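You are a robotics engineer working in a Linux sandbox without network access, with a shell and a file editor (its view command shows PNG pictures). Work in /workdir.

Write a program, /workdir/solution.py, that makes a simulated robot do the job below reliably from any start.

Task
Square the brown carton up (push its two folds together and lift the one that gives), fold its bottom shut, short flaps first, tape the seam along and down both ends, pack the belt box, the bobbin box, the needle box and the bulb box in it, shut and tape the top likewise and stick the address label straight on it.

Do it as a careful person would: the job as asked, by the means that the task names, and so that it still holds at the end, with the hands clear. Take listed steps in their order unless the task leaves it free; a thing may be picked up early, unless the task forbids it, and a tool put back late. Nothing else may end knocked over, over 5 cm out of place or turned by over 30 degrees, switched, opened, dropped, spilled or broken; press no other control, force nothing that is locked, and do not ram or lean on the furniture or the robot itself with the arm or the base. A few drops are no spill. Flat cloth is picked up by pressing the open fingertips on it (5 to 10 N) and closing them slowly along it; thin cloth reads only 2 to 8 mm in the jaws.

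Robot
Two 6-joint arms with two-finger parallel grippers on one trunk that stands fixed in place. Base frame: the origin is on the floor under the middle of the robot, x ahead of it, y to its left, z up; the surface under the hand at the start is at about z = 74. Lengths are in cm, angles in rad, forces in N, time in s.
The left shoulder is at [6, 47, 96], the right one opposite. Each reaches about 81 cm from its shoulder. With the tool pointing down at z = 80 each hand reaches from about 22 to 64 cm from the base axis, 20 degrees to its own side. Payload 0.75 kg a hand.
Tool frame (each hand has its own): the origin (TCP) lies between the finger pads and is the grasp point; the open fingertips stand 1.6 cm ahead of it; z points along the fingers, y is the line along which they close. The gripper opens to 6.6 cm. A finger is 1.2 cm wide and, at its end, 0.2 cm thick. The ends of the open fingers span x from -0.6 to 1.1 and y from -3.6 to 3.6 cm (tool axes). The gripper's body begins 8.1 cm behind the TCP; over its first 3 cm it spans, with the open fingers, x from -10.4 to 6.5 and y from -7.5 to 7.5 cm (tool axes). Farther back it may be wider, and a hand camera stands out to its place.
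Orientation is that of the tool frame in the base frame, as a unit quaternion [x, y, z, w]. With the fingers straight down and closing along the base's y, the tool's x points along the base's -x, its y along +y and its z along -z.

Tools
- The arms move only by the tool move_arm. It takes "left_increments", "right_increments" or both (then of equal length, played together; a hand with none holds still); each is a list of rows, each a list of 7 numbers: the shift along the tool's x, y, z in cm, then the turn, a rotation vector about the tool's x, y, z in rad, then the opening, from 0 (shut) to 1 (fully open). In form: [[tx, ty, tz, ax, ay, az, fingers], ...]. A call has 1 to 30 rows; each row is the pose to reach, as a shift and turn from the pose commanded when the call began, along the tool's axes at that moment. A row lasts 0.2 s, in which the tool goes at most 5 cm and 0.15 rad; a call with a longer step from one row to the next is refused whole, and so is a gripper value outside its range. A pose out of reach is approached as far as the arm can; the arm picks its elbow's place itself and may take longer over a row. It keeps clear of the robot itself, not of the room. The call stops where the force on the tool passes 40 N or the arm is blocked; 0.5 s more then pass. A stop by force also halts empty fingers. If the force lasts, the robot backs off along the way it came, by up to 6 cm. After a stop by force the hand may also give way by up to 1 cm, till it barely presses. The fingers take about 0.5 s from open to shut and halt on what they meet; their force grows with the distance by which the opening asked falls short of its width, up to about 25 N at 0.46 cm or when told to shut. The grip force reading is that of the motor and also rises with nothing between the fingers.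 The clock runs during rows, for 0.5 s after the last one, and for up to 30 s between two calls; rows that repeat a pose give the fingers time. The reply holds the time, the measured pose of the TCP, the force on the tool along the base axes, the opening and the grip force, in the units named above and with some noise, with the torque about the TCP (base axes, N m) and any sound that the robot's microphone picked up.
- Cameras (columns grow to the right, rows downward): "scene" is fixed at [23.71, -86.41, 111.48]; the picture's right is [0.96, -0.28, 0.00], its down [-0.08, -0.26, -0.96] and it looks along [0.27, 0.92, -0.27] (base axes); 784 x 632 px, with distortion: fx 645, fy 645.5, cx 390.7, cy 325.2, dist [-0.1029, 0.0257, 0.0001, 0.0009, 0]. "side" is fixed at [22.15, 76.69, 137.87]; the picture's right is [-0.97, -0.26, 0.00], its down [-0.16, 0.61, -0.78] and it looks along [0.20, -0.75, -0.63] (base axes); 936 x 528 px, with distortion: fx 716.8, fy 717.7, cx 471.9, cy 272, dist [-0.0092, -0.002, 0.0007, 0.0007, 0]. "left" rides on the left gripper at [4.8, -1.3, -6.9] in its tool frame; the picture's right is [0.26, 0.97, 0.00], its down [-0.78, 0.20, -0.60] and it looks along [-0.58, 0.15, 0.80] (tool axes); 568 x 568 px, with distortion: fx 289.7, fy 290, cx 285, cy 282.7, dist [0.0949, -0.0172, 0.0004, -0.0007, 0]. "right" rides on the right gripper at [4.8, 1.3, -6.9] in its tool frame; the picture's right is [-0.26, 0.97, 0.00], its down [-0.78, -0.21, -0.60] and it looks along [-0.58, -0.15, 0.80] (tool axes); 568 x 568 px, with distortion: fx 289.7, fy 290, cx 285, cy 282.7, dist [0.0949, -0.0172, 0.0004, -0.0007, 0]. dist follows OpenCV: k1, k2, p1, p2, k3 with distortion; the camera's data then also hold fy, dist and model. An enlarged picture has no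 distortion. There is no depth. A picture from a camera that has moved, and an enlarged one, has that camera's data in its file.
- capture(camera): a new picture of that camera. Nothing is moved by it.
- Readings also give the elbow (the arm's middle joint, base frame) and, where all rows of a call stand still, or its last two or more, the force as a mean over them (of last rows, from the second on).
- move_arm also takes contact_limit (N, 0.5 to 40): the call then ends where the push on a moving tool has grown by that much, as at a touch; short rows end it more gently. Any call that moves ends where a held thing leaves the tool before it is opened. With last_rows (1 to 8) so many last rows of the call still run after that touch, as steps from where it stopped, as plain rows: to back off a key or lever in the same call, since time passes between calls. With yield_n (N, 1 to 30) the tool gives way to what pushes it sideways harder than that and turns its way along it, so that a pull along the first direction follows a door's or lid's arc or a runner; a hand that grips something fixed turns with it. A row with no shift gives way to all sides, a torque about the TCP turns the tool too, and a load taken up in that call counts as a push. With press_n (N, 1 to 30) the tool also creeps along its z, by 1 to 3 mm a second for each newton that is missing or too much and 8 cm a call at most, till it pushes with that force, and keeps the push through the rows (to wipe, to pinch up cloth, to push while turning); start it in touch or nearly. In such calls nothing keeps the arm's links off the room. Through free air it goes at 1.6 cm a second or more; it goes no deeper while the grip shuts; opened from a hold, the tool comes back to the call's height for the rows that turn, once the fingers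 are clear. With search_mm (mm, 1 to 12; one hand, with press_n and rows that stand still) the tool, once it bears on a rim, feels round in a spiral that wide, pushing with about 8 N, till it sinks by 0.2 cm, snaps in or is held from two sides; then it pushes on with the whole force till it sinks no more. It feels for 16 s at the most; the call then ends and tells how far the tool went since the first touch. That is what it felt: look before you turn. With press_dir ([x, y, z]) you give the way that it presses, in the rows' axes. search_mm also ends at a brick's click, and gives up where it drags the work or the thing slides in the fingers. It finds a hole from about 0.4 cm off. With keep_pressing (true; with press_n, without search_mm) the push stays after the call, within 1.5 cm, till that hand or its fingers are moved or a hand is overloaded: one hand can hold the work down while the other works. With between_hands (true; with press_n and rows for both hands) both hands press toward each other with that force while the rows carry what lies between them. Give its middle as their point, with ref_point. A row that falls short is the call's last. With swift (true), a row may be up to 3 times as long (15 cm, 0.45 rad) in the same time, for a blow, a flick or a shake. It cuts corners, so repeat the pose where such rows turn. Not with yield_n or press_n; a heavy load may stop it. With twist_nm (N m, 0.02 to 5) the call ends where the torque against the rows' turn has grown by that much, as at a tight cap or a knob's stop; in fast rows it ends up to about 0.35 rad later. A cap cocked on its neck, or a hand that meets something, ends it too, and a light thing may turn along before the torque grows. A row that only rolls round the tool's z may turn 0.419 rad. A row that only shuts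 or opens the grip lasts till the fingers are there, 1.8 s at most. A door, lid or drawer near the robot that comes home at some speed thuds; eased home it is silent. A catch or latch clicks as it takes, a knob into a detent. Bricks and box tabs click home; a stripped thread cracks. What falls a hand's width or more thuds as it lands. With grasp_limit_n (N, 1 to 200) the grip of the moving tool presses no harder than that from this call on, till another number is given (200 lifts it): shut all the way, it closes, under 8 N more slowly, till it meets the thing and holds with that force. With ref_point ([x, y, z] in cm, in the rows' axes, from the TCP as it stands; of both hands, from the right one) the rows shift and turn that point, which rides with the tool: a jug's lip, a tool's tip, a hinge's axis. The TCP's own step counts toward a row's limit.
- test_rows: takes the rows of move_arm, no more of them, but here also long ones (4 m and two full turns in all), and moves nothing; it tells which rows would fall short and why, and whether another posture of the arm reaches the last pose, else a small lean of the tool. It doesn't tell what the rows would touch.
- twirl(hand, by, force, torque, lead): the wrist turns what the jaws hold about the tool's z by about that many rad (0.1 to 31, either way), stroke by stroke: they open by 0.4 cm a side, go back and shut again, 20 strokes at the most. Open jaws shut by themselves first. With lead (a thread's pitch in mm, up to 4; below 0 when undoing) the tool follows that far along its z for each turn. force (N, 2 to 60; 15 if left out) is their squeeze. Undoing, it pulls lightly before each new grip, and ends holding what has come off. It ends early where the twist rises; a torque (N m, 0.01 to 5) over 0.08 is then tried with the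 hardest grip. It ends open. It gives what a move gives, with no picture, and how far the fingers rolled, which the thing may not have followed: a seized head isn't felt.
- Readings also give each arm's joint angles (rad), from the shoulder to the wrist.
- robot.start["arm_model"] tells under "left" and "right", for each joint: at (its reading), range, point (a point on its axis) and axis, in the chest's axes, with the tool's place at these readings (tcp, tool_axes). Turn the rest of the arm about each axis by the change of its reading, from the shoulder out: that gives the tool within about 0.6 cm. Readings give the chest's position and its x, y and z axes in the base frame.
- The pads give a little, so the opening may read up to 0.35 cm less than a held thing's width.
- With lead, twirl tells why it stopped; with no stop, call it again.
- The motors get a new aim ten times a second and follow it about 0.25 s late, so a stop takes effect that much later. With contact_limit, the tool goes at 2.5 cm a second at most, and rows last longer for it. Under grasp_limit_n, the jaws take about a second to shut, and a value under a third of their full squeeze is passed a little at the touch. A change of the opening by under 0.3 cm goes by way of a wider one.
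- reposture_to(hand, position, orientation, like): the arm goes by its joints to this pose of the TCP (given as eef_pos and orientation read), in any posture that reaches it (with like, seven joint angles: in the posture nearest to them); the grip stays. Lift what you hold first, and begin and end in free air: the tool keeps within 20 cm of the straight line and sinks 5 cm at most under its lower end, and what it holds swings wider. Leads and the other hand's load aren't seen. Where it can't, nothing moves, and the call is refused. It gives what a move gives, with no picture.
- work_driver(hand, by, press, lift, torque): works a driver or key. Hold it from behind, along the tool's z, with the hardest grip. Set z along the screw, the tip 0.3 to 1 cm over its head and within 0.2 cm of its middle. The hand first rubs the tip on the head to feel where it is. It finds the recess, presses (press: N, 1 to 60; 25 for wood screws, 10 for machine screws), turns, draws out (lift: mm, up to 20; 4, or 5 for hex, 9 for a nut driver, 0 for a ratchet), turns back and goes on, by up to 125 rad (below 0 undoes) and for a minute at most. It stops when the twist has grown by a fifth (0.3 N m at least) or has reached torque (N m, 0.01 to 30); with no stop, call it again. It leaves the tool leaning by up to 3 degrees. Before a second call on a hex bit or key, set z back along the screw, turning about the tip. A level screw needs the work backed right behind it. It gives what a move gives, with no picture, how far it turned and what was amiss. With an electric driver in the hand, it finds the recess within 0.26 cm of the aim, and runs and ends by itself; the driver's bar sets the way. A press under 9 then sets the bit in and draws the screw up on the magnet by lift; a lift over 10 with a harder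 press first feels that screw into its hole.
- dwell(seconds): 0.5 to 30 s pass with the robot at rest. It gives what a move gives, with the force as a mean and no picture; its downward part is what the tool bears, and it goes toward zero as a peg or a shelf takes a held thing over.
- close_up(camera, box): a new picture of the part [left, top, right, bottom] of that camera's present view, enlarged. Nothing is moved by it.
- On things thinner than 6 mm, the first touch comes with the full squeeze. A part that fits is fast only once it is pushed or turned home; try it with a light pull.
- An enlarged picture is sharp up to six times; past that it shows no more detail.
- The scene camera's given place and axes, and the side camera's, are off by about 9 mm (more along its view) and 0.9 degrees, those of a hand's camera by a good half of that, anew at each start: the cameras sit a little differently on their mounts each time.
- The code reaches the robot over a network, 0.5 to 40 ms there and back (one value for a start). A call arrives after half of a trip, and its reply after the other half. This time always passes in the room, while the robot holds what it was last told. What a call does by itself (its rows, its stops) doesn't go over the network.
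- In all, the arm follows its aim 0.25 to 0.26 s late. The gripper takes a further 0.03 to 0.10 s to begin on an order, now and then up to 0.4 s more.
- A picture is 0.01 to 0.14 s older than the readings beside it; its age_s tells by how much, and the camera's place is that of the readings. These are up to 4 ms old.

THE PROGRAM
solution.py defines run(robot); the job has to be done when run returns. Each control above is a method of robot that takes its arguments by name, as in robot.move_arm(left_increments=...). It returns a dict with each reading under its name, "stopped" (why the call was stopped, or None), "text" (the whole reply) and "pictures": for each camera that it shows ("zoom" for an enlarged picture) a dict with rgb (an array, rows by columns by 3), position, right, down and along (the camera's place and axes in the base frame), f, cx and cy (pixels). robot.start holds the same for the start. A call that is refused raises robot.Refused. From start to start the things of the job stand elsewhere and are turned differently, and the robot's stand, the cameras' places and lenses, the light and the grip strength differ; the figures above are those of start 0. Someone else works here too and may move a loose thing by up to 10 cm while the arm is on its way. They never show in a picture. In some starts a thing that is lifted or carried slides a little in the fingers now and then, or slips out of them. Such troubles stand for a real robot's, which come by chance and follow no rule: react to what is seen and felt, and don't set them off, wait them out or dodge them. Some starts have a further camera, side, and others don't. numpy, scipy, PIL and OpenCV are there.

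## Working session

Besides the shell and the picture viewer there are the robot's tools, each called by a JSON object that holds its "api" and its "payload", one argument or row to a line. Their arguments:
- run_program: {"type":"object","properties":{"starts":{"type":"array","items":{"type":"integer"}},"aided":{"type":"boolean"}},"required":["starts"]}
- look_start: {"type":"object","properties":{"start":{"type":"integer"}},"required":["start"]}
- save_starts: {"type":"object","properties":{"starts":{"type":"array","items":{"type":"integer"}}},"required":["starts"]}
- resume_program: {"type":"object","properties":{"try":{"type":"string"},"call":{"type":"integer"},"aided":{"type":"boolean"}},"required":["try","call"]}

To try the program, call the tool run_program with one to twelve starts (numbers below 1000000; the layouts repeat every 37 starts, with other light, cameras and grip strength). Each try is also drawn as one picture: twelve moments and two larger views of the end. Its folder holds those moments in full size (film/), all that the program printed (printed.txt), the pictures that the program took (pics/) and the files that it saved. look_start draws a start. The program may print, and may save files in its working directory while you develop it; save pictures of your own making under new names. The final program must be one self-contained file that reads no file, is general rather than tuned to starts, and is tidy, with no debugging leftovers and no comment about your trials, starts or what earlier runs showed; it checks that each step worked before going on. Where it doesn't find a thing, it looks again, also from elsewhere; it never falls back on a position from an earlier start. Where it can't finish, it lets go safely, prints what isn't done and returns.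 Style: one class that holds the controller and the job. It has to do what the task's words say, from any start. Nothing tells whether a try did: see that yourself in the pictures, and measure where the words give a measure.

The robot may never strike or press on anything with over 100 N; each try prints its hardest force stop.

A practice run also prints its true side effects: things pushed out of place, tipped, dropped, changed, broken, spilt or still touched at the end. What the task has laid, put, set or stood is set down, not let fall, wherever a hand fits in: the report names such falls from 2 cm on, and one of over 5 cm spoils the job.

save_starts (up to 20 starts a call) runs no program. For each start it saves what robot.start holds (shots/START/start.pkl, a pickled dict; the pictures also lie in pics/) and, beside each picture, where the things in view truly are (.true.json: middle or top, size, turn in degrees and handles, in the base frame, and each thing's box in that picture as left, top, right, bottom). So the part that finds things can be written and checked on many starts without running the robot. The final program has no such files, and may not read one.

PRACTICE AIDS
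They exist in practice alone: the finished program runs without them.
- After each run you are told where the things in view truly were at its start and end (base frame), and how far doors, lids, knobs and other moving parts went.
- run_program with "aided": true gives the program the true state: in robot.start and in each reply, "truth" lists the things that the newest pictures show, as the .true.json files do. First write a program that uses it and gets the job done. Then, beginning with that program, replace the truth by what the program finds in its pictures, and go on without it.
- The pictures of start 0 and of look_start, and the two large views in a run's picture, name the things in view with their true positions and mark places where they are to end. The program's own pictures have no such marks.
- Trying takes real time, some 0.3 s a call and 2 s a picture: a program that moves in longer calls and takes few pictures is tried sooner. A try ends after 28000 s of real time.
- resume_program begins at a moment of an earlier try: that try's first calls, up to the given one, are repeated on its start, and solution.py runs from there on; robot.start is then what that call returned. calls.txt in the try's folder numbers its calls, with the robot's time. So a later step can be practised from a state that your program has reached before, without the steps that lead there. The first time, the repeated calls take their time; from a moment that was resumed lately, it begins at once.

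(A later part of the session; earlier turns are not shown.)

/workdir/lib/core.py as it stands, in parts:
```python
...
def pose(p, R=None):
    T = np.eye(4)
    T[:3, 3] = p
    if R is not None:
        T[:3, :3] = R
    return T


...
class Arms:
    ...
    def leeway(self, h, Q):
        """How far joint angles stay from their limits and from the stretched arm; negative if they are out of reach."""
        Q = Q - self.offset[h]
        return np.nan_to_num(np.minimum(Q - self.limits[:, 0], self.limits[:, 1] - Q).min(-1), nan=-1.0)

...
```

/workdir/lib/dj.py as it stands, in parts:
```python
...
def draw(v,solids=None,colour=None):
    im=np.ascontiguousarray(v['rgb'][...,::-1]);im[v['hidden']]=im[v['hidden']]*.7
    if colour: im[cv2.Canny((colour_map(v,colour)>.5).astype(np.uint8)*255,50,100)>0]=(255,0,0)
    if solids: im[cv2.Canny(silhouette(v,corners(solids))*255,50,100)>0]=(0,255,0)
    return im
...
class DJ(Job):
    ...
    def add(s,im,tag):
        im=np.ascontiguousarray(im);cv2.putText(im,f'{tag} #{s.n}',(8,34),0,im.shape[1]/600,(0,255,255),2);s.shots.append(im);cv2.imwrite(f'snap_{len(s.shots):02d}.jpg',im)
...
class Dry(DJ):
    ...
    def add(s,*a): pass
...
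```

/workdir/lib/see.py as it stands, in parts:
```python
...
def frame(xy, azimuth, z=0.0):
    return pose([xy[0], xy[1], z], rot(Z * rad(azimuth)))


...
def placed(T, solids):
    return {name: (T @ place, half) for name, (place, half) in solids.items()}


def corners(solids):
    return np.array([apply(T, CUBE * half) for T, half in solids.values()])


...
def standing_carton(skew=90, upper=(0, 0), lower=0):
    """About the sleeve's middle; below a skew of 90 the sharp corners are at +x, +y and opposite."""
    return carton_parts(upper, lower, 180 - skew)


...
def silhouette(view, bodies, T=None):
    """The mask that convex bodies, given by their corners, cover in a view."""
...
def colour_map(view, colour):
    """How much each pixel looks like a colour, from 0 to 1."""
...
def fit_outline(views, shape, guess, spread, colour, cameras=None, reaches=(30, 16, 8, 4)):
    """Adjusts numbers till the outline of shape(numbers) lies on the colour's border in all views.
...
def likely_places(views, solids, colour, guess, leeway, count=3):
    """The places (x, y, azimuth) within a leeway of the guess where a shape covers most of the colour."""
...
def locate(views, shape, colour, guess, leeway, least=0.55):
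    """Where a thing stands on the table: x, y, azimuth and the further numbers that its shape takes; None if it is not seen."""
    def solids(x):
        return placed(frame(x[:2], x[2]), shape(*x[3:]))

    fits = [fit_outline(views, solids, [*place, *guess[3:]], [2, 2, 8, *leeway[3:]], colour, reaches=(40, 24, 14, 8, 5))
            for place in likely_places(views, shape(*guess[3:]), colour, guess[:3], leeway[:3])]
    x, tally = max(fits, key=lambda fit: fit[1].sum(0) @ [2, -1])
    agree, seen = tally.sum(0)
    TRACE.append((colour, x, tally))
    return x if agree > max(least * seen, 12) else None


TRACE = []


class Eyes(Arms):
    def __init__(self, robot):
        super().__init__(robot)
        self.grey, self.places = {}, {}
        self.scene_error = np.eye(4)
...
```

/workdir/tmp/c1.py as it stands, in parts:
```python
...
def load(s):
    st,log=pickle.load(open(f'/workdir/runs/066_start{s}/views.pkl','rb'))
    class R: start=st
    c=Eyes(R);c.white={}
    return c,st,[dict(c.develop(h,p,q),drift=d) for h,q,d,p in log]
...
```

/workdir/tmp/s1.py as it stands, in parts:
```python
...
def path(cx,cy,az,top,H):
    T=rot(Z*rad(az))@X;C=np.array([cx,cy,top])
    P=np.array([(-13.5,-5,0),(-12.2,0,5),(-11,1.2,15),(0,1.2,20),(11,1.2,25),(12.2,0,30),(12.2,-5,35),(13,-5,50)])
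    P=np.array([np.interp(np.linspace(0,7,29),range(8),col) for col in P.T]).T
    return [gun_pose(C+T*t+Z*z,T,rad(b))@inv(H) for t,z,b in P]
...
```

```bash
cd /workdir; ls runs | tail -20; grep -h '   !' runs/09[567]*/log.txt | sed 's/^ *! [0-9]* //' | cut -c1-120 | sed 's/[0-9.]\+/N/g' | sort | uniq -c | sort -rn | head -20; cat solution.py; cat runs/097*/printed.txt | cut -c1-700 | head -40
```

```text
093_start2
094_start2
095_start4
095_start5
095_start6
095_start7
096_start10
096_start11
096_start12
096_start13
096_start14
096_start15
096_start16
096_start17
096_start18
096_start19
096_start8
096_start9
097_start18
states.txt
     41 ['heard: rip']
     31 ['heard: rip, rip']
     21 ['heard: rip, rip, rip']
     18 ['heard: snap']
      6 ['heard: rip, snap, rip']
      4 ['stopped in row N (right hand): the force on the tool passed its limit at N N (the readings are from after the stop); 
      3 ['heard: rip, snap']
      2 ['stopped in row N (right hand): the force on the tool passed its limit at N N (the readings are from after the stop);
      2 ['stopped in row N (left hand): the held thing left the tool; the commanded pose is now the measured one']
      2 ['heard: rip, snap, rip, snap, rip']
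      2 ['heard: rip, rip, snap, rip']
      2 ["right hand out of reach, approached as far as the arm can: row N (row N: the arm can't take that pose from this postur
      1 ['stopped in row N (left hand): the arm was blocked; the commanded pose is now the measured one']
      1 ['stopped in row N (left hand): the arm was blocked (hand on something outside); the commanded pose is now the measured 
      1 ['heard: snap, rip']
      1 ["left hand out of reach, approached as far as the arm can: row N (row N: the arm would meet the robot's body; short b
import sys; sys.path.insert(0,'/workdir/lib')
from dj import *
def run(robot):
    c=DJ(robot);c.loud=True
    x=c.places['carton'];L=frame(x[:2],x[2])
    w=c.fold_way(LEFT,L)[0]
    play=c.play
    def pieces(paths,hold=0,**o):
        Q=paths[LEFT];print(len(Q))
        for part in np.array_split(Q,7):
            play({LEFT:part});print(c.n,'tip',c.tip_at(LEFT),'err',c.at(LEFT)[:3,3]-c.goal(LEFT)[:3,3],'dq',np.round(c.joints(LEFT)-c.aim[LEFT],2).tolist(),'F',c.force(LEFT));c.snap('p',np.array([40,25,82.]),22)
    c.look('scene')
    c.play=pieces;c.travel(LEFT,L@w[0],opening=.7,margin=1.5);c.play=play
    c.settle(LEFT);c.mark('above')
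    c.move(left=shift(L@w[1],Z*.8),speed=4);c.mark('hover');print(np.round(c.joints(LEFT)-c.aim[LEFT],3).tolist())
    c.move(left=c.push(LEFT,L@w[1],-4*Z),speed=4,hold=1);c.mark('down');print(np.round(c.joints(LEFT)-c.aim[LEFT],3).tolist(),np.round(c.aim[LEFT],2).tolist());c.snap('down',np.array([48,20,80.]),14)
    c.sheet(4,400)
resume /workdir/runs/096_start18/s104.pkl 0.08
26
106 tip [39.  17.9 79. ] err [ 0.1  1.7 -1.4] dq [-0.06, -0.0, 0.0, 0.15, -0.08, -0.03] F [-4.4  6.   3.2]
   T p [46.5, 10.5, 74.2]y-107.0t0
108 tip [41.2 22.6 77.6] err [-1.   2.5 -2.8] dq [-0.07, 0.01, 0.03, 0.19, -0.07, -0.09] F [-4.7  5.6  3.5]
   T p [46.5, 10.5, 74.2]y-107.0t0
110 tip [41.6 26.  76.1] err [-2.3  2.9 -3.9] dq [-0.09, 0.03, 0.06, 0.22, -0.07, -0.13] F [-6.4  4.7  2.6]
   T p [46.5, 10.5, 74.2]y-107.0t0
112 tip [41.6 27.7 75.1] err [-3.3  3.1 -4.7] dq [-0.1, 0.04, 0.09, 0.23, -0.05, -0.16] F [-7.1  4.5  3.3]
   T p [46.5, 10.5, 74.2]y-107.0t0
114 tip [42.5 27.5 75.4] err [-3.9  3.4 -5.4] dq [-0.12, 0.06, 0.12, 0.24, -0.03, -0.18] F [-8.   3.9  2. ]
   T p [46.5, 10.5, 74.2]y-107.0t0
116 tip [44.4 26.8 76.8] err [-4.   3.8 -6. ] dq [-0.13, 0.07, 0.15, 0.22, -0.01, -0.19] F [-9.1  2.8  2.6]
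   T p [46.5, 10.5, 74.2]y-107.0t0
118 tip [45.7 25.5 74.7] err [-4.1  3.1 -3.6] dq [-0.12, 0.05, 0.14, 0.26, 0.05, -0.21] F [-11.2  10.5  35.9]
   T p [46.5, 10.5, 74.2]y-107.0t0
above #122 l: tip [48.9 22.8 78.2] err [-1.1  0.3 -0.1] F [ 0.  0. -6.] g 4.6 r: tip [ 39.2 -12.8  80. ] err [ 0.1 -0.1  0.2] F [ 2.  1. -4.] g 6.59
hover #123 l: tip [48.3 21.6 75.1] err [-1.7 -0.9  0. ] F [-8.  4.  4.] g 4.6 r: tip [ 39.2 -12.8  80. ] err [ 0.2 -0.1  0.2] F [ 2.  1. -3.] g 6.59
[-0.016, -0.015, 0.066, 0.156, -0.004, -0.095]
down #124 l: tip [48.3 21.4 74.4] err [-1.3 -1.4  0.8] F [-10.   6.  12.] g 4.54 r: tip [ 39.2 -12.8  80.1] err [ 0.2 -0.1  0.3] F [ 2.  2. -3.] g 6.59
[-0.014, -0.025, 0.055, 0.167, -0.001, -0.108] [0.38, 0.8, 1.44, 0.37, 0.93, 1.42]
   MOVED belt box #119..125 by [ 2.  -1.7  0. ] tilt 0
   MOVED bobbin box #119..125 by [ 2.  -1.8  0. ] tilt 0
   MOVED needle box #119..125 by [ 1.9 -1.8  0. ] tilt 0
   MOVED bulb box #119..125 by [ 2.  -1.9  0. ] tilt 0
   MOVED order tray #119..125 by [ 1.9 -1.8  0. ] tilt 0
   T down [46.7, 9.9, 74.2]y-108.0t0
```

```bash
cd /workdir; grep -h 'out of reach' runs/09[567]*/log.txt; grep -l "out of reach" runs/09[56]*/* 2>/dev/null | head; grep -h "out of reach" runs/096_start18/calls.txt | head -3; sed -n 20,30p runs/096_start18/calls.txt | cut -c1-400; grep -n -B3 -A3 'out of reach' runs/096_start18/log.txt | cut -c1-250
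```

```text
   ! 331 ["right hand out of reach, approached as far as the arm can: row 1 (row 1: the arm can't take that pose from this posture; short by 0.0 cm and 0.07 ra
   ! 124 ["right hand out of reach, approached as far as the arm can: row 1 (row 1: the arm can't take that pose from this posture; short by 0.0 cm and 0.052 r
   ! 18 ["left hand out of reach, approached as far as the arm can: row 14 (row 14: the arm would meet the robot's body; short by 0.2 cm and 0.07 rad)"]
runs/095_start7/log.txt
runs/096_start11/log.txt
runs/096_start18/log.txt
20 34.3 s move_arm
21 34.3 s capture
22 37.0 s move_arm
23 37.0 s capture
24 41.4 s move_arm
25 41.4 s capture
26 45.1 s move_arm
27 48.0 s move_arm
28 48.0 s capture
29 50.8 s move_arm
30 50.8 s capture
6-   MOVED folded blue t-shirt #10..12 by [-1.  -0.4  2.1] tilt 0
7-   MOVED folded blue t-shirt #12..12 by [ 1.   0.4 -2.1] tilt 0
8-   MOVED folded blue t-shirt #12..16 by [-1.  -0.4  2.1] tilt 0
9:   ! 18 ["left hand out of reach, approached as far as the arm can: row 14 (row 14: the arm would meet the robot's body; short by 0.2 cm and 0.07 rad)"]
10-   MOVED folded blue t-shirt #19..19 by [ 1.   0.4 -2.1] tilt 0
11-   MOVED folded blue t-shirt #19..21 by [-1.  -0.4  2.1] tilt 0
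12-   MOVED folded blue t-shirt #21..21 by [ 1.   0.4 -2.1] tilt 0
```

```bash
cd /workdir; cat runs/096_start18/log.txt | cut -c1-220 | head -70; cat runs/096_start8/log.txt | cut -c1-220 | head -40
```

```text
   MOVED folded blue t-shirt #4..4 by [ 1.   0.4 -2.1] tilt 0
   MOVED folded blue t-shirt #4..6 by [-1.  -0.4  2.1] tilt 0
   MOVED folded blue t-shirt #8..8 by [ 1.   0.4 -2.1] tilt 0
   MOVED folded blue t-shirt #8..10 by [-1.  -0.4  2.1] tilt 0
   MOVED folded blue t-shirt #10..10 by [ 1.   0.4 -2.1] tilt 0
   MOVED folded blue t-shirt #10..12 by [-1.  -0.4  2.1] tilt 0
   MOVED folded blue t-shirt #12..12 by [ 1.   0.4 -2.1] tilt 0
   MOVED folded blue t-shirt #12..16 by [-1.  -0.4  2.1] tilt 0
   ! 18 ["left hand out of reach, approached as far as the arm can: row 14 (row 14: the arm would meet the robot's body; short by 0.2 cm and 0.07 rad)"]
   MOVED folded blue t-shirt #19..19 by [ 1.   0.4 -2.1] tilt 0
   MOVED folded blue t-shirt #19..21 by [-1.  -0.4  2.1] tilt 0
   MOVED folded blue t-shirt #21..21 by [ 1.   0.4 -2.1] tilt 0
   MOVED folded blue t-shirt #21..25 by [-1.  -0.4  2.1] tilt 0
   MOVED folded blue t-shirt #48..48 by [ 1.   0.4 -2.1] tilt 0
   MOVED folded blue t-shirt #48..50 by [-1.  -0.4  2.1] tilt 0
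   MOVED folded blue t-shirt #50..50 by [ 1.   0.4 -2.1] tilt 0
   MOVED folded blue t-shirt #50..53 by [-1.  -0.4  2.1] tilt 0
   MOVED folded blue t-shirt #53..53 by [ 1.   0.4 -2.1] tilt 0
== 1 find the things #56
   place [40.8 11.9  5.1] [44.8 10.9] -14.88 0.64
pressed #68 l: tip [38.4 16.9 75.3] err [-0.9 -2.8  1.1] F [-3.  6. 18.] g 4.54 r: tip [ 42.5 -10.9  75.2] err [0.2 0.3 1.3] F [-1. -3. 19.] g 4.48
   T pressed [40.9, 11.7, 74.4]y-85.0t1 rw:2
slid #70 l: tip [45.6 16.1 74.9] err [-1.  -2.2  0.7] F [-11.   5.  14.] g 4.52 r: tip [ 39.1 -11.   75.4] err [1.  0.4 1.6] F [6. 4. 9.] g 4.58
   T slid [46.1, 10.6, 74.2]y-106.0t0 rw:2
   dragged to [ 45.6  10.8 -16.1   2.5  -0. ]
edge #91 l: tip [36.6 12.1 77. ] err [-0.   0.3 -0.2] F [-5.  6.  3.] g 6.59 r: tip [ 38.8 -12.7  79.9] err [-0.  -0.1  0.1] F [ 4.  5. -4.] g 6.59
   T edge [46.4, 10.4, 74.2]y-108.0t0 rw:2
pin #93 l: tip [36.4 12.2 76.7] err [ 0.4 -0.9  1.6] F [-2.  2. 23.] g 6.38 r: tip [ 38.8 -12.7  79.9] err [-0.  -0.1  0.1] F [ 5.  4. -4.] g 6.59
   T pin [46.4, 10.4, 74.2]y-108.0t0 rw:2
   floor 74.11 pin 0.17
lift #96 l: tip [36.5 12.2 76.7] err [ 0.4 -0.9  1.6] F [-3.  4. 24.] g 6.38 r: tip [ 39.2 -11.   81.6] err [-0.1 -0.8 -1. ] F [  9.   5. -12.] g 6.59
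   T lift [46.5, 10.5, 74.9]y-107.0t4 rw:18
== 2 ease the carton's creases #104
   MOVED belt box #103..110 by [ 1.7 -1.5  0. ] tilt 0
   MOVED bobbin box #103..110 by [ 1.6 -1.6  0. ] tilt 0
   MOVED needle box #103..110 by [ 1.6 -1.7  0. ] tilt 0
   MOVED bulb box #103..110 by [ 1.7 -1.8  0. ] tilt 0
   MOVED order tray #55..110 by [ 1.6 -1.7  0. ] tilt 0
on table #116 l: tip [49.5 21.1 74.4] err [-0.1 -1.6  0.9] F [-10.   6.  16.] g 4.52 r: tip [ 37.5 -16.1  74.4] err [0.2 0.2 0.7] F [-5. -7. 13.] g 4.6
   T on table [46.8, 9.9, 74.2]y-108.0t0 rw:3
   tips apart 39.09
   tips apart 35.85
Could not push its folds together: the fingers slip over the folds.
   at 122 ['squeeze:361', 'insist:352']
   T trouble [47.2, 9.5, 74.2]y-108.0t0 rw:3
   place [ 46.7   9.8 -18. ] [45.7  9.8] -21.96 0.9
pressed #141 l: tip [48.6 16.6 74.9] err [-0.1 -0.7  1. ] F [-7.  7. 16.] g 4.52 r: tip [ 39.6 -12.3  75.3] err [0.3 0.1 1.3] F [-5. -4. 19.] g 4.58
   T pressed [47.3, 9.4, 74.3]y-109.0t0 rw:2
slid #143 l: tip [48.6 16.5 74.8] err [ 0.6 -0.7  1. ] F [11. -3.  2.] g 4.58 r: tip [ 38.1 -11.8  75.4] err [ 1.7 -0.4  1.4] F [10.  3.  6.] g 4.54
   T slid [46.9, 9.4, 74.2]y-112.0t0 rw:2
   dragged to [ 46.5   9.6 -21.5   2.5   0. ]
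edge #165 l: tip [37.5 11.8 77.2] err [-0.1  0.3 -0.2] F [-4.  5.  5.] g 6.59 r: tip [ 40.3 -14.2  79.9] err [-0.1 -0.1  0.1] F [ 4.  3. -4.] g 6.59
   T edge [47.3, 9.2, 74.2]y-113.0t0 rw:3
pin #167 l: tip [37.4 11.8 77. ] err [ 0.5 -1.   1.8] F [ 1.  3. 19.] g 6.37 r: tip [ 40.3 -14.2  79.9] err [-0.1 -0.1  0.1] F [ 3.  3. -5.] g 6.59
   T pin [47.3, 9.2, 74.2]y-113.0t0 rw:3
   floor 74.11 pin 0.16
lift #170 l: tip [37.4 11.8 77. ] err [ 0.5 -0.9  1.8] F [-1.  1. 22.] g 6.37 r: tip [ 41.  -12.4  82. ] err [-0.3 -0.4 -0.7] F [ 7.  4. -9.] g 6.59
   T lift [47.3, 9.3, 74.9]y-113.0t4 rw:19
== 2 ease the carton's creases #178
   MOVED belt box #177..185 by [ 2.4 -1.6  0. ] tilt 0
   MOVED bobbin box #177..185 by [ 1.8 -1.9  0. ] tilt 0
   MOVED needle box #177..185 by [ 2.4 -1.9  0. ] tilt 0
   MOVED bulb box #177..185 by [ 2.5 -1.9  0. ] tilt 0
   MOVED order tray #112..185 by [ 2.4 -1.7  0. ] tilt 0
on table #198 l: tip [52.9 18.  74.5] err [-0.1 -1.2  1.1] F [-11.   6.   3.] g 4.6 r: tip [ 35.6 -17.8  74.2] err [ 0.  -0.   0.5] F [-2. -4. 18.] g 4.58
   T on table [48.2, 7.3, 74.2]y-116.0t0 rw:4
   tips apart 39.82
   tips apart 35.11
Could not push its folds together: the fingers slip over the folds.
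   at 204 ['squeeze:361', 'insist:352']
   MOVED folded blue t-shirt #4..4 by [ 1.   0.4 -2.1] tilt 0
   MOVED folded blue t-shirt #4..53 by [-1.  -0.4  2.1] tilt 0
   MOVED folded blue t-shirt #53..53 by [ 1.   0.4 -2.1] tilt 0
   MOVED folded blue t-shirt #53..55 by [-1.  -0.4  2.1] tilt 0
   MOVED folded blue t-shirt #58..58 by [ 1.   0.4 -2.1] tilt 0
== 1 find the things #61
   place [41.7 -3.3 -0.5] [43.7 -2.3] -16.46 0.9
pressed #69 l: tip [41.4  4.9 75.1] err [ 0.2 -0.1  1.3] F [-6.  8. 20.] g 4.5 r: tip [ 41.2 -26.1  75.4] err [0.2 0.2 1.1] F [-5. -3. 28.] g 4.53
   T pressed [41.4, -3.0, 74.2]y-90.0t0 rw:2
slid #71 l: tip [46.6  5.4 75.1] err [ 0.5 -0.7  1.4] F [-10.   7.  11.] g 4.59 r: tip [ 37.9 -24.3  75.4] err [ 1.5 -0.3  1.2] F [ 8. -4. 13.] g 4.56
   T slid [44.5, -2.2, 74.2]y-106.0t0 rw:2
   dragged to [ 44.6  -2.5 -16.6   2.2  -0. ]
edge #93 l: tip [34.5 -1.9 77.6] err [-0.1 -0.  -0. ] F [-4.  8.  4.] g 6.6 r: tip [ 37.6 -25.8  79.8] err [-0.1  0.   0. ] F [ 4.  2. -4.] g 6.6
   T edge [45.0, -2.4, 74.2]y-108.0t0 rw:2
pin #95 l: tip [34.6 -1.7 77.2] err [ 0.4 -1.2  2.3] F [-2.  0. 16.] g 6.39 r: tip [ 37.6 -25.8  79.8] err [-0.1  0.   0. ] F [ 3.  1. -2.] g 6.6
   T pin [45.0, -2.3, 74.2]y-108.0t0 rw:2
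   floor 74.27 pin 0.25
   ! 97 ['stopped in row 10 (right hand): the force on the tool passed its limit at 40 N (the readings are from after the stop); the commanded pose is now the
Could not ease the carton's creases: a move was stopped (stopped in row 10 (right hand): the force on the tool passed its limit at 40 N (the readings are from after the stop); the commanded pose is now the measured one).
   at 97 ['loosen:330', 'move:412', 'play:369']
   T trouble [45.0, -2.4, 74.2]y-108.0t0 rw:2
   place [ 44.6  -2.6 -16.6] [44.6 -2.6] -16.58 0.9
edge #118 l: tip [35.  -1.8 77.5] err [-0.1 -0.  -0. ] F [-4.  8.  4.] g 6.6 r: tip [ 37.8 -25.8  80. ] err [0.1 0.1 0.2] F [ 2.  1. -4.] g 6.6
   T edge [45.4, -2.6, 74.2]y-108.0t0 rw:2
pin #120 l: tip [35.2 -1.5 77.2] err [ 0.6 -1.1  2.4] F [ 0. -2. 17.] g 6.42 r: tip [ 37.8 -25.7  80. ] err [0.1 0.1 0.2] F [ 2.  1. -3.] g 6.6
   T pin [45.4, -2.6, 74.2]y-108.0t0 rw:2
   floor 74.25 pin 0.25
   ! 122 ['stopped in row 9 (right hand): the force on the tool passed its limit at 40 N (the readings are from after the stop); the commanded pose is now the 
Could not ease the carton's creases: a move was stopped (stopped in row 9 (right hand): the force on the tool passed its limit at 40 N (the readings are from after the stop); the commanded pose is now the measured one).
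   at 122 ['loosen:330', 'move:412', 'play:369']
   T trouble [45.4, -2.6, 74.2]y-108.0t0 rw:2
   place [ 45.2  -2.7 -18. ] [46.2 -2.7] -18.01 0.9
edge #144 l: tip [36.3 -1.5 77.3] err [-0.1 -0.1 -0.1] F [-5. 10.  4.] g 6.6 r: tip [ 37.9 -25.8  79.8] err [ 0.2  0.1 -0. ] F [-3. -1.  4.] g 6.6
   T edge [46.1, -2.9, 74.2]y-110.0t0 rw:2
pin #146 l: tip [36.3 -1.4 76.9] err [ 0.3 -1.2  2.3] F [-4.  6. 19.] g 6.42 r: tip [ 37.9 -25.7  79.8] err [ 0.2  0.1 -0. ] F [-3. -1.  3.] g 6.6
   T pin [46.1, -2.9, 74.2]y-110.0t0 rw:2
   floor 74.29 pin 0.22
   ! 148 ['stopped in row 9 (right hand): the force on the tool passed its limit at 42 N (the readings are from after the stop); the commanded pose is now the 
Could not ease the carton's creases: a move was stopped (stopped in row 9 (right hand): the force on the tool passed its limit at 42 N (the readings are from after the stop); the commanded pose is now the measured one).
   at 148 ['loosen:330', 'move:412', 'play:369']
```

```bash
cd /workdir; grep -B4 -A4 'out of reach' runs/095_start7/log.txt | cut -c1-230; echo; grep -B4 -A4 'out of reach' runs/096_start11/log.txt | cut -c1-230; echo; grep -v MOVED runs/096_start19/log.txt | cut -c1-200 | head -60; python - <<'E'
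import pickle
s=pickle.load(open('shots/0/start.pkl','rb'));print(s['arm_model']['left']['range'])
E
```

```text
   gaps [0.25, 0.29]
bent #327 l: tip [36.1 -1.1 96.1] err [ 0.3  1.  -0.4] F [-17.  23.  -4.] g 0.26 r: tip [42.7 -9.8 98.6] err [ 3.7 -2.8  2.6] F [ -3. -21.  15.] g 0.33
   T bent [33.3, -6.7, 86.6]y-118.0t90 bbf:7 fbf:2 lbf:-3 rw:135
   tips apart 11.18 11.57
   ! 331 ["right hand out of reach, approached as far as the arm can: row 1 (row 1: the arm can't take that pose from this posture; short by 0.0 cm and 0.07 ra
   standing [ 38.9  -4.3  62.5 100.2  -3.2  -3.5  -2.    0.5]
square #341 l: tip [ 34.8   3.3 101.3] err [0.3 0.  0.3] F [-2.  1. -3.] g 3.63 r: tip [ 28.9 -13.8 103.7] err [-0.2 -0.6 -0.5] F [-5. -6. -4.] g 6.6
   T square [31.9, -2.1, 86.6]y-117.0t90 rw:99
== 5 square it #343

   T pinch [44.1, 1.9, 74.9]y-87.0t3 bbf:-2 rw:29
   gaps [0.47]
stood #122 l: tip [ 32.7  36.1 103. ] err [-0.3  0.1  0. ] F [ 3. -2.  1.] g 6.6 r: tip [44.8 -9.6 98.3] err [ 1.  -0.9  2.1] F [ 5. -4. 27.] g 0.47
   T stood [33.5, -1.7, 88.8]y-93.0t92 rw:48
   ! 124 ["right hand out of reach, approached as far as the arm can: row 1 (row 1: the arm can't take that pose from this posture; short by 0.0 cm and 0.052 r
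   standing [38.4 -5.2 84.3 45.6 -0.4 -1.4  0.5 -0.4]
== 4 stand it up #131
   bend at [38. -3.] 70.0 1.2
   standing [38.6 -5.7 83.4 46.2 -2.  -4.2 -0.9  3.3]

== 1 find the things #61
   place [43.7 -8.9  7.9] [45.7 -7.9] 3.89 0.9
pressed #73 l: tip [37.6 -1.5 74.7] err [ 0.4 -0.2  1.1] F [-10.  17.  16.] g 4.54 r: tip [ 46.4 -31.3  75.3] err [0.1 0.1 1.1] F [-10.  -5.  23.] g 4.52
   T pressed [43.2, -9.0, 74.2]y-82.0t0 rw:2
slid #75 l: tip [40.2 -0.6 75. ] err [-0.5 -1.3  1.4] F [-10.  10.  11.] g 4.54 r: tip [ 47.4 -30.8  75.1] err [ 0.6 -0.3  0.9] F [-10.  -7.  15.] g 4.51
   T slid [45.4, -8.5, 74.3]y-85.0t1 rw:2
   dragged to [45.9 -8.3  4.6  3.   0. ]
edge #93 l: tip [ 36.4 -11.4  77. ] err [-0.1 -0.   0. ] F [-4. 12.  3.] g 6.6 r: tip [ 48.1 -32.5  79.9] err [0.2 0.  0.1] F [ 1.  0. -4.] g 6.6
   T edge [46.1, -8.5, 74.2]y-87.0t0 rw:2
pin #95 l: tip [ 36.5 -11.2  76.6] err [-0.1 -1.6  3.2] F [-3.  0. 18.] g 6.43 r: tip [ 48.1 -32.5  80. ] err [0.2 0.  0.2] F [-0.  1. -5.] g 6.6
   T pin [46.2, -8.4, 74.2]y-87.0t0 rw:2
   floor 73.88 pin 0.26
lift #98 l: tip [ 36.7 -11.   76.6] err [ 0.1 -1.5  3.2] F [-2.  1. 18.] g 6.43 r: tip [ 47.6 -30.6  81.7] err [ 0.3 -1.1 -0.5] F [-2. -3. -4.] g 6.6
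   T lift [46.3, -7.9, 75.9]y-86.0t8 rw:15
== 2 ease the carton's creases #106
on table #114 l: tip [45.3  5.1 74. ] err [-0.1 -0.1  0.8] F [-6.  6.  8.] g 4.57 r: tip [ 48.5 -35.5  74.4] err [-0.1  0.1  0.7] F [-10.  -2.  12.] g 4.52
   T on table [46.4, -7.8, 74.2]y-85.0t0 rw:2
   tips apart 40.71
   tips apart 37.11
   tips apart 31.0
Could not push its folds together: the fingers slip over the folds.
   at 121 ['squeeze:361', 'insist:352']
   T trouble [45.9, -4.6, 74.2]y-84.0t0 rw:2
   place [46.3 -4.4  6.4] [46.3 -7.4] 6.43 0.9
pressed #139 l: tip [40.1  3.2 74.7] err [ 0.1 -0.1  1. ] F [-4.  5. 12.] g 4.56 r: tip [ 48.5 -27.2  75.3] err [ 0.2 -0.1  1.2] F [-5. -3. 17.] g 4.57
   T pressed [45.9, -4.6, 74.2]y-83.0t0 rw:2
slid #141 l: tip [41.   0.2 74.7] err [1.3 0.5 0.9] F [-9. 16. 10.] g 4.61 r: tip [ 49.  -30.1  75.3] err [0.5 0.5 1.3] F [7. 4. 7.] g 4.61
   T slid [46.7, -7.5, 74.2]y-84.0t0 rw:2
   dragged to [47.2 -7.3  4.9  3.   0. ]
edge #158 l: tip [ 37.7 -10.5  77.3] err [-0.1 -0.   0.4] F [-5. 15.  4.] g 6.6 r: tip [ 49.3 -31.6  79.7] err [ 0.  -0.  -0.1] F [-8.  0.  2.] g 6.6
   T edge [47.4, -7.6, 74.2]y-86.0t0 rw:2
pin #160 l: tip [ 37.8 -10.1  76.5] err [-0.  -1.4  2.8] F [-2.  3. 14.] g 6.44 r: tip [ 49.3 -31.6  79.7] err [ 0.1 -0.  -0.1] F [-7. -0.  1.] g 6.6
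   T pin [47.4, -7.6, 74.2]y-87.0t0 rw:2
   floor 73.86 pin 0.28
lift #163 l: tip [37.9 -9.8 76.6] err [ 0.1 -1.1  2.8] F [-2.  0. 14.] g 6.44 r: tip [ 48.6 -29.3  81.6] err [ 0.  -0.8 -0.6] F [-3. -2. -5.] g 6.6
   T lift [47.3, -7.0, 76.7]y-85.0t11 rw:14
== 2 ease the carton's creases #171
on table #178 l: tip [46.5  6.3 74. ] err [-0.  -0.1  0.7] F [-7.  6.  9.] g 4.57 r: tip [ 50.3 -34.4  74.4] err [-0.1 -0.1  0.8] F [-15.  -4.  19.] g 4.45
   T on table [47.7, -6.6, 74.2]y-84.0t0 rw:2
   tips apart 40.88
   tips apart 37.11
   tips apart 30.63
Could not push its folds together: the fingers slip over the folds.
   at 185 ['squeeze:361', 'insist:352']
   T trouble [46.1, -3.1, 74.2]y-85.0t0 rw:3
   place [46.5 -3.   5.2] [46.5 -7. ] 5.23 0.9
pressed #202 l: tip [40.5  4.8 74.8] err [ 0.1 -0.   1.1] F [-9.  9. 11.] g 4.56 r: tip [ 48.4 -25.8  75.3] err [ 0.3 -0.1  1.2] F [-3. -3. 16.] g 4.51
   T pressed [46.1, -3.1, 74.2]y-85.0t0 rw:2
slid #204 l: tip [41.3  0.8 74.7] err [1.1 0.5 0.9] F [-8. 14.  8.] g 4.61 r: tip [ 48.7 -29.9  75.3] err [0.5 0.4 1.3] F [6. 3. 3.] g 4.59
   T slid [46.8, -7.2, 74.2]y-86.0t0 rw:2
   dragged to [47.1 -7.   4.3  2.9  0. ]
edge #223 l: tip [ 37.7 -10.1  76.9] err [-0.  -0.  -0.1] F [-5. 14.  4.] g 6.6 r: tip [ 49.1 -31.3  80. ] err [ 0.2 -0.   0.2] F [ 1.  0. -4.] g 6.6
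   T edge [47.4, -7.3, 74.2]y-87.0t0 rw:2
pin #225 l: tip [ 37.8 -10.   76.6] err [-0.  -1.7  3.2] F [-2. -2. 20.] g 6.43 r: tip [ 49.2 -31.3  80. ] err [ 0.2 -0.   0.2] F [ 2.  1. -4.] g 6.6
   T pin [47.4, -7.3, 74.2]y-87.0t0 rw:2
   floor 73.91 pin 0.22
lift #228 l: tip [38.3 -9.8 76.7] err [ 0.4 -1.5  3.3] F [-2.  5. 19.] g 6.39 r: tip [ 48.6 -29.2  81.9] err [ 0.3 -0.9 -0.3] F [-1. -3. -6.] g 6.6
   T lift [47.4, -6.8, 76.9]y-85.0t13 rw:14
== 2 ease the carton's creases #236
on table #248 l: tip [47.   6.1 74.1] err [ 0.2 -0.2  0.8] F [-10.   9.   8.] g 4.61 r: tip [ 50.  -34.4  74.4] err [-0.1  0.2  0.8] F [-10.  -3.  17.] g 4.49
[[-3.05433, 3.05433], [-1.81514, 1.22173], [0.0, 0.0], [0.03491, 3.10669], [-3.05433, 3.05433], [-1.8326, 2.19911], [-3.05433, 3.05433]]
```

```bash
cd /workdir; for s in 11 14 15 16; do grep -E -A1 '^(on table|clamp|45|80|rest) ' runs/096_start$s/log.txt | cut -c1-170 | grep -v '^--' | head -10;  grep 'tips apart' runs/096_start$s/log.txt | head -4| tr '\n' ' '; echo; done; grep -v MOVED runs/096_start19/log.txt | cut -c1-200 | tail -32
```

```text
on table #94 l: tip [43.8 14.6 74.1] err [ 0.3 -0.   0.6] F [-1.  0. 10.] g 4.56 r: tip [ 44.2 -26.2  74.3] err [0.1 0.1 0.6] F [-4. -4. 13.] g 4.53
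   T on table [44.1, 1.2, 74.2]y-89.0t0 rw:2
clamp #97 l: tip [44.1 13.1 74.2] err [ 2.   3.3 -0.6] F [-2. 18. -0.] g 4.59 r: tip [ 44.7 -25.1  74.3] err [ 1.4 -3.2 -0.1] F [ -5. -18.  -0.] g 4.59
   T clamp [44.2, 0.8, 74.2]y-89.0t0 rw:2
45 #99 l: tip [44.2 13.1 74.2] err [ 1.5  1.9 -0.2] F [11.  1. -1.] g 4.59 r: tip [ 45.1 -20.4  85. ] err [ 1.4 -2.1  0.5] F [ -2. -11.   2.] g 4.62
   T 45 [44.4, 0.8, 74.3]y-89.0t0 rw:48
80 #101 l: tip [43.9 13.4 74.9] err [ 0.3  0.7 -0.6] F [ 6. -4. -8.] g 4.59 r: tip [ 44.4 -12.3  87.4] err [ 0.4 -0.7 -0.1] F [-10.  -8.  -0.] g 4.59
   T 80 [43.9, 1.1, 74.7]y-90.0t3 rw:84
rest #108 l: tip [43.9 14.4 79.9] err [ 0.   0.1 -0.3] F [-2.  0. -6.] g 4.59 r: tip [ 44.4 -25.2  84.1] err [-0.1 -0.1 -0.2] F [ 9.  6. -3.] g 4.59
   T rest [43.9, 1.0, 74.2]y-89.0t0 rw:38
   tips apart 40.78    tips apart 38.38    tips apart 38.28    tips apart 35.31 
on table #142 l: tip [47.6 11.6 74.1] err [ 0.1 -0.2  0.7] F [-9.  6.  9.] g 4.59 r: tip [ 47.8 -29.   74.2] err [0.1 0.1 0.5] F [-3. -2.  8.] g 4.56
   T on table [47.8, -1.0, 74.2]y-89.0t0 rw:5
clamp #145 l: tip [48.3 10.5 74.1] err [ 2.7  3.8 -0.6] F [ 2. 14.  0.] g 4.59 r: tip [ 48.4 -27.8  74.3] err [ 1.5 -3.5 -0. ] F [  0. -15.  -2.] g 4.62
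   T clamp [48.2, -1.1, 74.2]y-89.0t0 rw:5
45 #147 l: tip [48.1 10.2 74.1] err [ 1.8  2.2 -0.2] F [10.  0. -5.] g 4.62 r: tip [ 48.5 -22.5  85.1] err [ 1.2 -1.7  0.6] F [-0. -5. -1.] g 4.59
   T 45 [48.2, -1.6, 74.3]y-89.0t0 rw:53
80 #149 l: tip [47.8 10.2 75.1] err [ 0.3  0.4 -0.5] F [12. -8. -5.] g 4.59 r: tip [ 48.2 -14.9  87.9] err [ 0.4 -0.5  0.4] F [-8. -7.  1.] g 4.62
   T 80 [47.9, -1.7, 75.6]y-89.0t7 rw:76
rest #156 l: tip [47.9 11.  80.1] err [ 0.1 -0.  -0.2] F [ 0. -1. -6.] g 4.59 r: tip [ 48.1 -28.1  84.4] err [-0.  -0.2  0.1] F [11.  4. -4.] g 4.59
   T rest [47.9, -0.7, 74.2]y-89.0t0 rw:27
   tips apart 40.6    tips apart 38.41    tips apart 38.31    tips apart 34.55 
on table #127 l: tip [48.1 10.1 74.2] err [ 0.  -0.3  0.9] F [-6.  4.  9.] g 4.54 r: tip [ 47.1 -30.4  74.2] err [0.1 0.1 0.5] F [-9. -2. 10.] g 4.61
   T on table [47.6, -2.6, 74.2]y-91.0t0 rw:6
clamp #130 l: tip [48.4  8.7 74.4] err [ 2.7  3.6 -0.3] F [ 1. 17. -2.] g 4.61 r: tip [ 47.6 -29.7  74.3] err [ 1.3 -3.8 -0.1] F [ -3. -18.   1.] g 4.61
   T clamp [47.9, -3.0, 74.2]y-91.0t0 rw:6
45 #132 l: tip [48.5  8.7 74.3] err [1.9 2.2 0. ] F [11. -1. -4.] g 4.61 r: tip [ 48.  -24.1  84.8] err [ 1.1 -1.8  0.3] F [-0. -7. -1.] g 4.61
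   T 45 [48.0, -3.2, 74.2]y-91.0t0 rw:53
80 #134 l: tip [48.1  8.9 75.2] err [ 0.1  0.5 -0.4] F [12. -7. -8.] g 4.61 r: tip [ 47.8 -16.6  87.6] err [ 0.4 -0.8  0.1] F [-6. -5.  1.] g 4.61
   T 80 [47.7, -3.1, 74.9]y-91.0t3 rw:86
rest #141 l: tip [48.1  9.6 80.8] err [-0.  -0.1  0.2] F [-1. -1. -6.] g 4.61 r: tip [ 47.4 -29.5  84.1] err [ 0.  -0.2 -0.2] F [11.  3. -2.] g 4.61
   T rest [47.6, -2.6, 74.2]y-91.0t0 rw:40
   tips apart 40.51    tips apart 38.57    tips apart 38.42    tips apart 34.46 
on table #110 l: tip [46.2  9.7 74. ] err [ 0.2 -0.1  0.6] F [-11.   8.  12.] g 4.55 r: tip [ 40.6 -30.4  74.5] err [0.  0.2 0.7] F [-14.  -6.  21.] g 4.48
   T on table [45.2, -2.8, 74.2]y-98.0t0 rw:5
clamp #113 l: tip [46.1  8.  74. ] err [ 2.8  3.4 -0.5] F [-0. 15. -3.] g 4.62 r: tip [ 41.3 -29.3  74.7] err [ 1.  -2.2  0.2] F [ -0. -14.   4.] g 4.62
   T clamp [45.2, -3.4, 74.2]y-97.0t0 rw:4
45 #115 l: tip [46.1  8.1 74. ] err [ 2.   2.  -0.2] F [13. -1. -2.] g 4.62 r: tip [ 42.1 -24.9  84.8] err [ 0.8 -1.5  0.3] F [ -4. -11.   2.] g 4.62
   T 45 [45.3, -3.4, 74.2]y-97.0t0 rw:48
80 #117 l: tip [46.   8.5 74.7] err [ 0.2  0.6 -0.9] F [ 8. -4. -7.] g 4.59 r: tip [ 42.9 -16.8  87.6] err [ 0.3 -0.5  0. ] F [-8. -8.  1.] g 4.59
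   T 80 [45.0, -3.1, 74.7]y-97.0t2 rw:84
rest #124 l: tip [46.1  9.1 79.7] err [ 0.1 -0.  -0.3] F [-2.  0. -4.] g 4.59 r: tip [ 40.9 -29.7  84.3] err [-0.1 -0.1 -0.1] F [ 8.  3. -4.] g 4.59
   T rest [45.1, -3.2, 74.2]y-98.0t0 rw:38
   tips apart 40.54    tips apart 37.9    tips apart 37.69    tips apart 34.91 
   T 45 [48.6, -7.3, 74.2]y-84.0t0 rw:50
   tips apart 34.48
80 #338 l: tip [46.9  5.  74.8] err [-0.2  0.5 -0.8] F [ 8. -6. -7.] g 4.61 r: tip [ 50.2 -20.2  87.9] err [ 0.5 -0.8  0.4] F [-11.  -6.   1.] g 4.61
   T 80 [48.5, -6.7, 74.7]y-84.0t3 rw:84
rest #345 l: tip [46.9  5.8 80.2] err [-0.  -0.1 -0. ] F [ 0.  0. -6.] g 4.61 r: tip [ 51.4 -32.9  84.3] err [ 0.1  0.1 -0. ] F [ 1.  1. -6.] g 4.61
   T rest [48.4, -6.7, 74.2]y-84.0t0 rw:38
== 3 push its folds together #347
   stand at [ 39.  -13.6] 90.0 right 0.9
pinch #358 l: tip [ 32.8  36.3 103.1] err [-0.2  0.3  0.1] F [ 4. -2.  0.] g 6.6 r: tip [ 39.7 -13.7  84. ] err [-0.2  0.3  0.2] F [-4. -4.  4.] g 0.27
   T pinch [47.9, -5.6, 74.9]y-83.0t3 bbf:-8 rw:30
   gaps [0.27]
stood #360 l: tip [ 32.8  36.3 103. ] err [-0.2  0.4  0. ] F [ 3. -2.  0.] g 6.6 r: tip [ 43.5 -13.9  96.5] err [-0.4  0.1  0.3] F [10.  6.  7.] g 0.24
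   T stood [30.4, -9.9, 88.0]y-88.0t98 rw:46
   standing [ 34.4 -14.6  91.2  46.9   3.4   4.4  -2.2   1.6]
== 4 stand it up #375
   bend at [38. -6.] 60.0 1.2
   standing [23.7 -3.4 91.9 37.4  2.1  3.2  0.3  4. ]
   standing [ 34.3 -14.4  90.   44.4   6.   -1.3  -3.2  -1.6]
   standing [23.4 -2.8 90.7 38.1  2.   3.3  0.4  2.7]
   standing [ 34.4 -14.7  91.4  45.2   6.1  -4.   -0.1  -0.8]
Could not square it: a thing does not stay in its place.
   at 404 ['square_up:470', 'line_up:229']
   T trouble [28.1, -10.0, 86.6]y-88.0t90 rw:47
   bend at [38. -6.] 60.0 1.2
   standing [23.7 -3.4 92.  36.4  1.   3.2  0.5  2.8]
   standing [ 34.3 -14.5  91.4  46.7   4.5   3.3   0.   -1.2]
   standing [23.7 -3.4 92.2 36.4  1.2  3.2  0.2  2.9]
   standing [ 34.6 -14.8  91.6  45.3   1.2  -4.3   0.   -1.8]
Could not square it: a thing does not stay in its place.
   at 448 ['square_up:470', 'line_up:229']
   T trouble [28.1, -10.0, 86.6]y-88.0t90 rw:47
real 1755s
```

```bash
cd /workdir; cp lib/job.py lib/job_v5.py; cp lib/see.py tmp/see_v5.py; cp lib/core.py tmp/core_v5.py; python - <<'E'
import re
p='lib/see.py';s=open(p).read()
old=s[s.index("    fits = [fit_outline(views, solids, [*place"):s.index("TRACE = []")]
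new='''    fits = [fit_outline(views, solids, [*place, *guess[3:]], [2, 2, 8, *leeway[3:]], colour, reaches=(40, 24, 14, 8, 5))
            for place in [guess[:3], *likely_places(views, shape(*guess[3:]), colour, guess[:3], leeway[:3])]]
    TRACE.append((colour, fits))
    fits = [(x, agree, seen) for x, tally in fits for agree, seen in [tally.sum(0)] if agree > max(least * seen, 12)]
    if not fits:
        return None
    cover = 0
    for view in views:
        masks = np.array([silhouette(view, corners(solids(x))) & ~view["hidden"] for x, _, _ in fits])
        cover += (masks * (2 * colour_map(view, colour) - 1)).sum((1, 2)) / (masks.sum((1, 2)).max() + 300)
    TRACE.append(cover)
    return max((fit for fit, share in zip(fits, cover) if share > cover.max() - 0.25), key=lambda fit: 2 * fit[1] - fit[2])[0]


'''
s=s.replace(old,new);open(p,'w').write(s)
E
ls runs/096_start19/*.pkl; cat > tmp/t1.py <<'E'
import sys; sys.path.insert(0,'/workdir/lib')
from dj import *
V=pickle.load(open('runs/096_start19/trouble_405.pkl','rb'))
print([v['camera'] for v in V])
shape=lambda skew,*u: placed(pose(Z*86.6),standing_carton(skew,u,0))
for vs,g in ((V[-3:],[23.4,-2.8,90.7]),(V[-6:-3],[34.3,-14.4,90])):
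    t=time.time();x=locate(vs,shape,'brown',np.r_[g,46,0,0,0,0],(12,12,20,4,8,8,8,8));print(x,time.time()-t)
    for f,tl in TRACE[-2][1]: print('  ',f[:4],tl.tolist())
    print(TRACE[-1].round(2).tolist())
E
python tmp/t1.py
```

```text
runs/096_start19/s106.pkl
runs/096_start19/s171.pkl
runs/096_start19/s236.pkl
runs/096_start19/s319.pkl
runs/096_start19/s347.pkl
runs/096_start19/s375.pkl
runs/096_start19/s61.pkl
runs/096_start19/trouble_122.pkl
runs/096_start19/trouble_186.pkl
runs/096_start19/trouble_255.pkl
runs/096_start19/trouble_405.pkl
runs/096_start19/trouble_449.pkl
['left', 'right', 'scene', 'left', 'right', 'scene', 'left', 'right']
[ 34.4 -14.7  91.5  45.2   6.   -4.1  -0.1  -0.8] 0.28495025634765625
   [23.9 -4.6 92.1 37.4] [[65, 92], [104, 193], [72, 153]]
   [ 34.4 -14.7  91.5  45.3] [[46, 94], [40, 71], [87, 102]]
   [34.9 -2.  83.4 49.6] [[27, 126], [8, 28], [60, 98]]
   [ 34.4 -14.7  91.5  45.2] [[41, 91], [35, 66], [102, 110]]
[-0.87, 0.54, 0.6]
[ 34.4 -15.   92.1  45.7   1.3  -2.6  -0.6   0.8] 0.2800166606903076
   [ 34.4 -15.   92.1  45.7] [[42, 86], [108, 196], [111, 126]]
   [23.5 -3.  91.  37.8] [[110, 145], [39, 77], [125, 147]]
   [ 34.4 -15.   92.2  45.7] [[40, 85], [100, 182], [102, 116]]
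   [ 37.3 -24.9 101.4  46.4] [[21, 72], [46, 96], [7, 40]]
[0.09, -1.01, 0.09]
```

```bash
cd /workdir; cat >> tmp/t1.py <<'E'
ims=[cv2.resize(draw(v,placed(frame(x[:2],x[2]),shape(*x[3:])),'brown'),(400,400)) for v in V[-6:]]
cv2.imwrite('tmp/m.png',np.vstack([np.hstack(ims[:3]),np.hstack(ims[3:])]))
E
python tmp/t1.py >/dev/null
```

```text
(no output)
```

View /workdir/tmp/m.png

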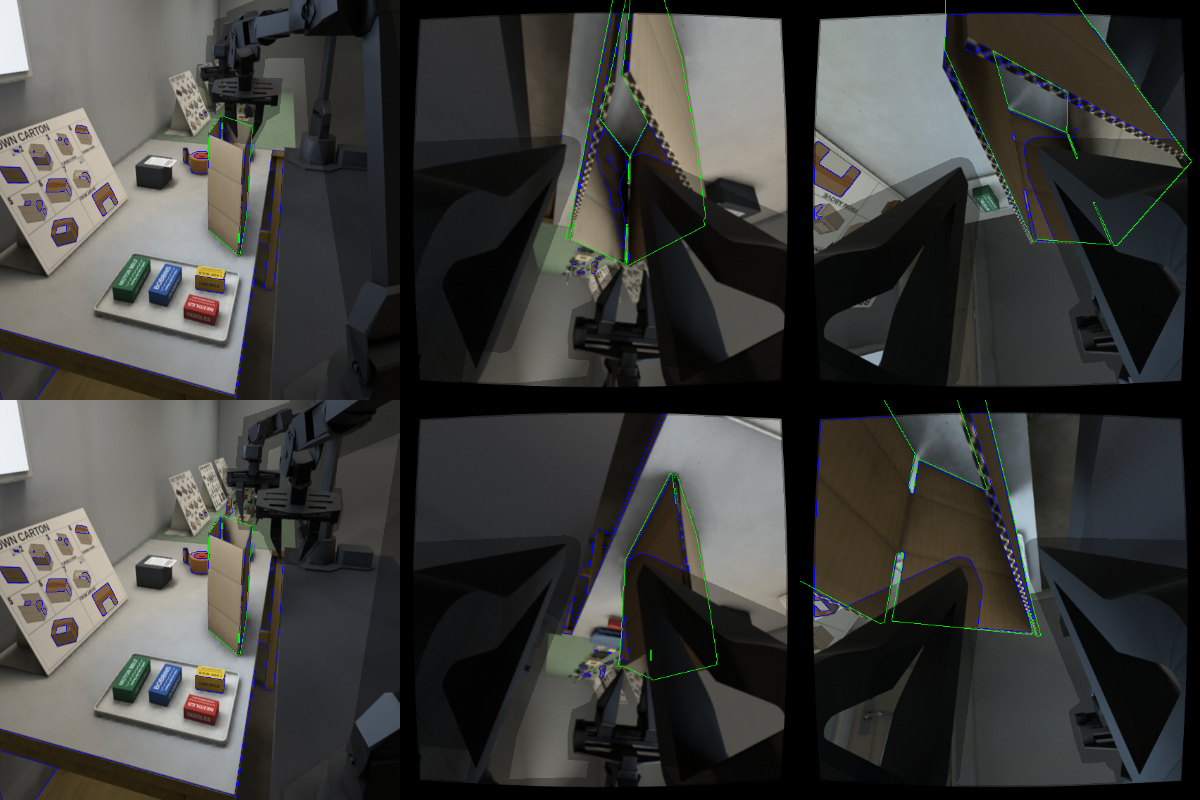

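```bash
cd /workdir; cat > tmp/t2.py <<'E'
import sys; sys.path.insert(0,'/workdir/lib')
from dj import *
V=pickle.load(open('runs/096_start19/trouble_405.pkl','rb'))
ims=[]
def sat(v):
    rgb=cv2.GaussianBlur(v["rgb"].astype(np.float32)/v["grey"],(0,0),0.8);h,s,val=cv2.split(cv2.cvtColor(rgb,cv2.COLOR_RGB2HSV));return h,s*val/(val+.04),val
for v,pts in ((V[-6],[(225,200),(130,200),(60,200),(40,170),(200,150)]),(V[-5],[(275,120),(330,120),(200,200),(290,200),(225,120)])):
    h,s,val=sat(v);H,W=h.shape
    print(v['grey'],[(round(float(h[int(y*H/400),int(x*W/400)])),round(float(s[int(y*H/400),int(x*W/400)]),2),round(float(val[int(y*H/400),int(x*W/400)]),2)) for x,y in pts])
fs=sorted(glob.glob('runs/09[56]*/trouble*.pkl'))
seen=set()
for f in fs:
    k=f.split('/')[1]
    if k in seen: continue
    seen.add(k);V=pickle.load(open(f,'rb'));v=[v for v in V if v['camera']=='scene' and v['rgb'].shape[0]==632]
    if not v: continue
    v=v[-1];h,s,val=sat(v);ok=np.abs(h-31)<15
    im=v['rgb'][...,::-1].copy()//2
    for lo,c in ((.13,(255,0,0)),(.17,(0,255,0)),(.21,(0,255,255)),(.25,(0,128,255)),(.29,(0,0,255))): im[ok&(s>lo)]=c
    im=cv2.resize(im[100:560],(400,235),interpolation=cv2.INTER_AREA);cv2.putText(im,k,(5,15),0,.5,(255,255,255));ims.append(im)
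ims=ims[:12]+[ims[0]*0]*(-len(ims[:12])%3)
cv2.imwrite('tmp/m.png',np.vstack([np.hstack(ims[i:i+3]) for i in range(0,len(ims),3)]))
E
python tmp/t2.py
```

```text
[162.5 164.  157. ] [(33, 0.24, 0.84), (25, 0.07, 1.0), (30, 0.24, 0.77), (29, 0.2, 0.8), (22, 0.08, 1.03)]
[160. 157. 149.] [(36, 0.17, 0.96), (216, 0.03, 1.05), (37, 0.16, 0.63), (86, 0.01, 0.25), (212, 0.02, 0.43)]
```

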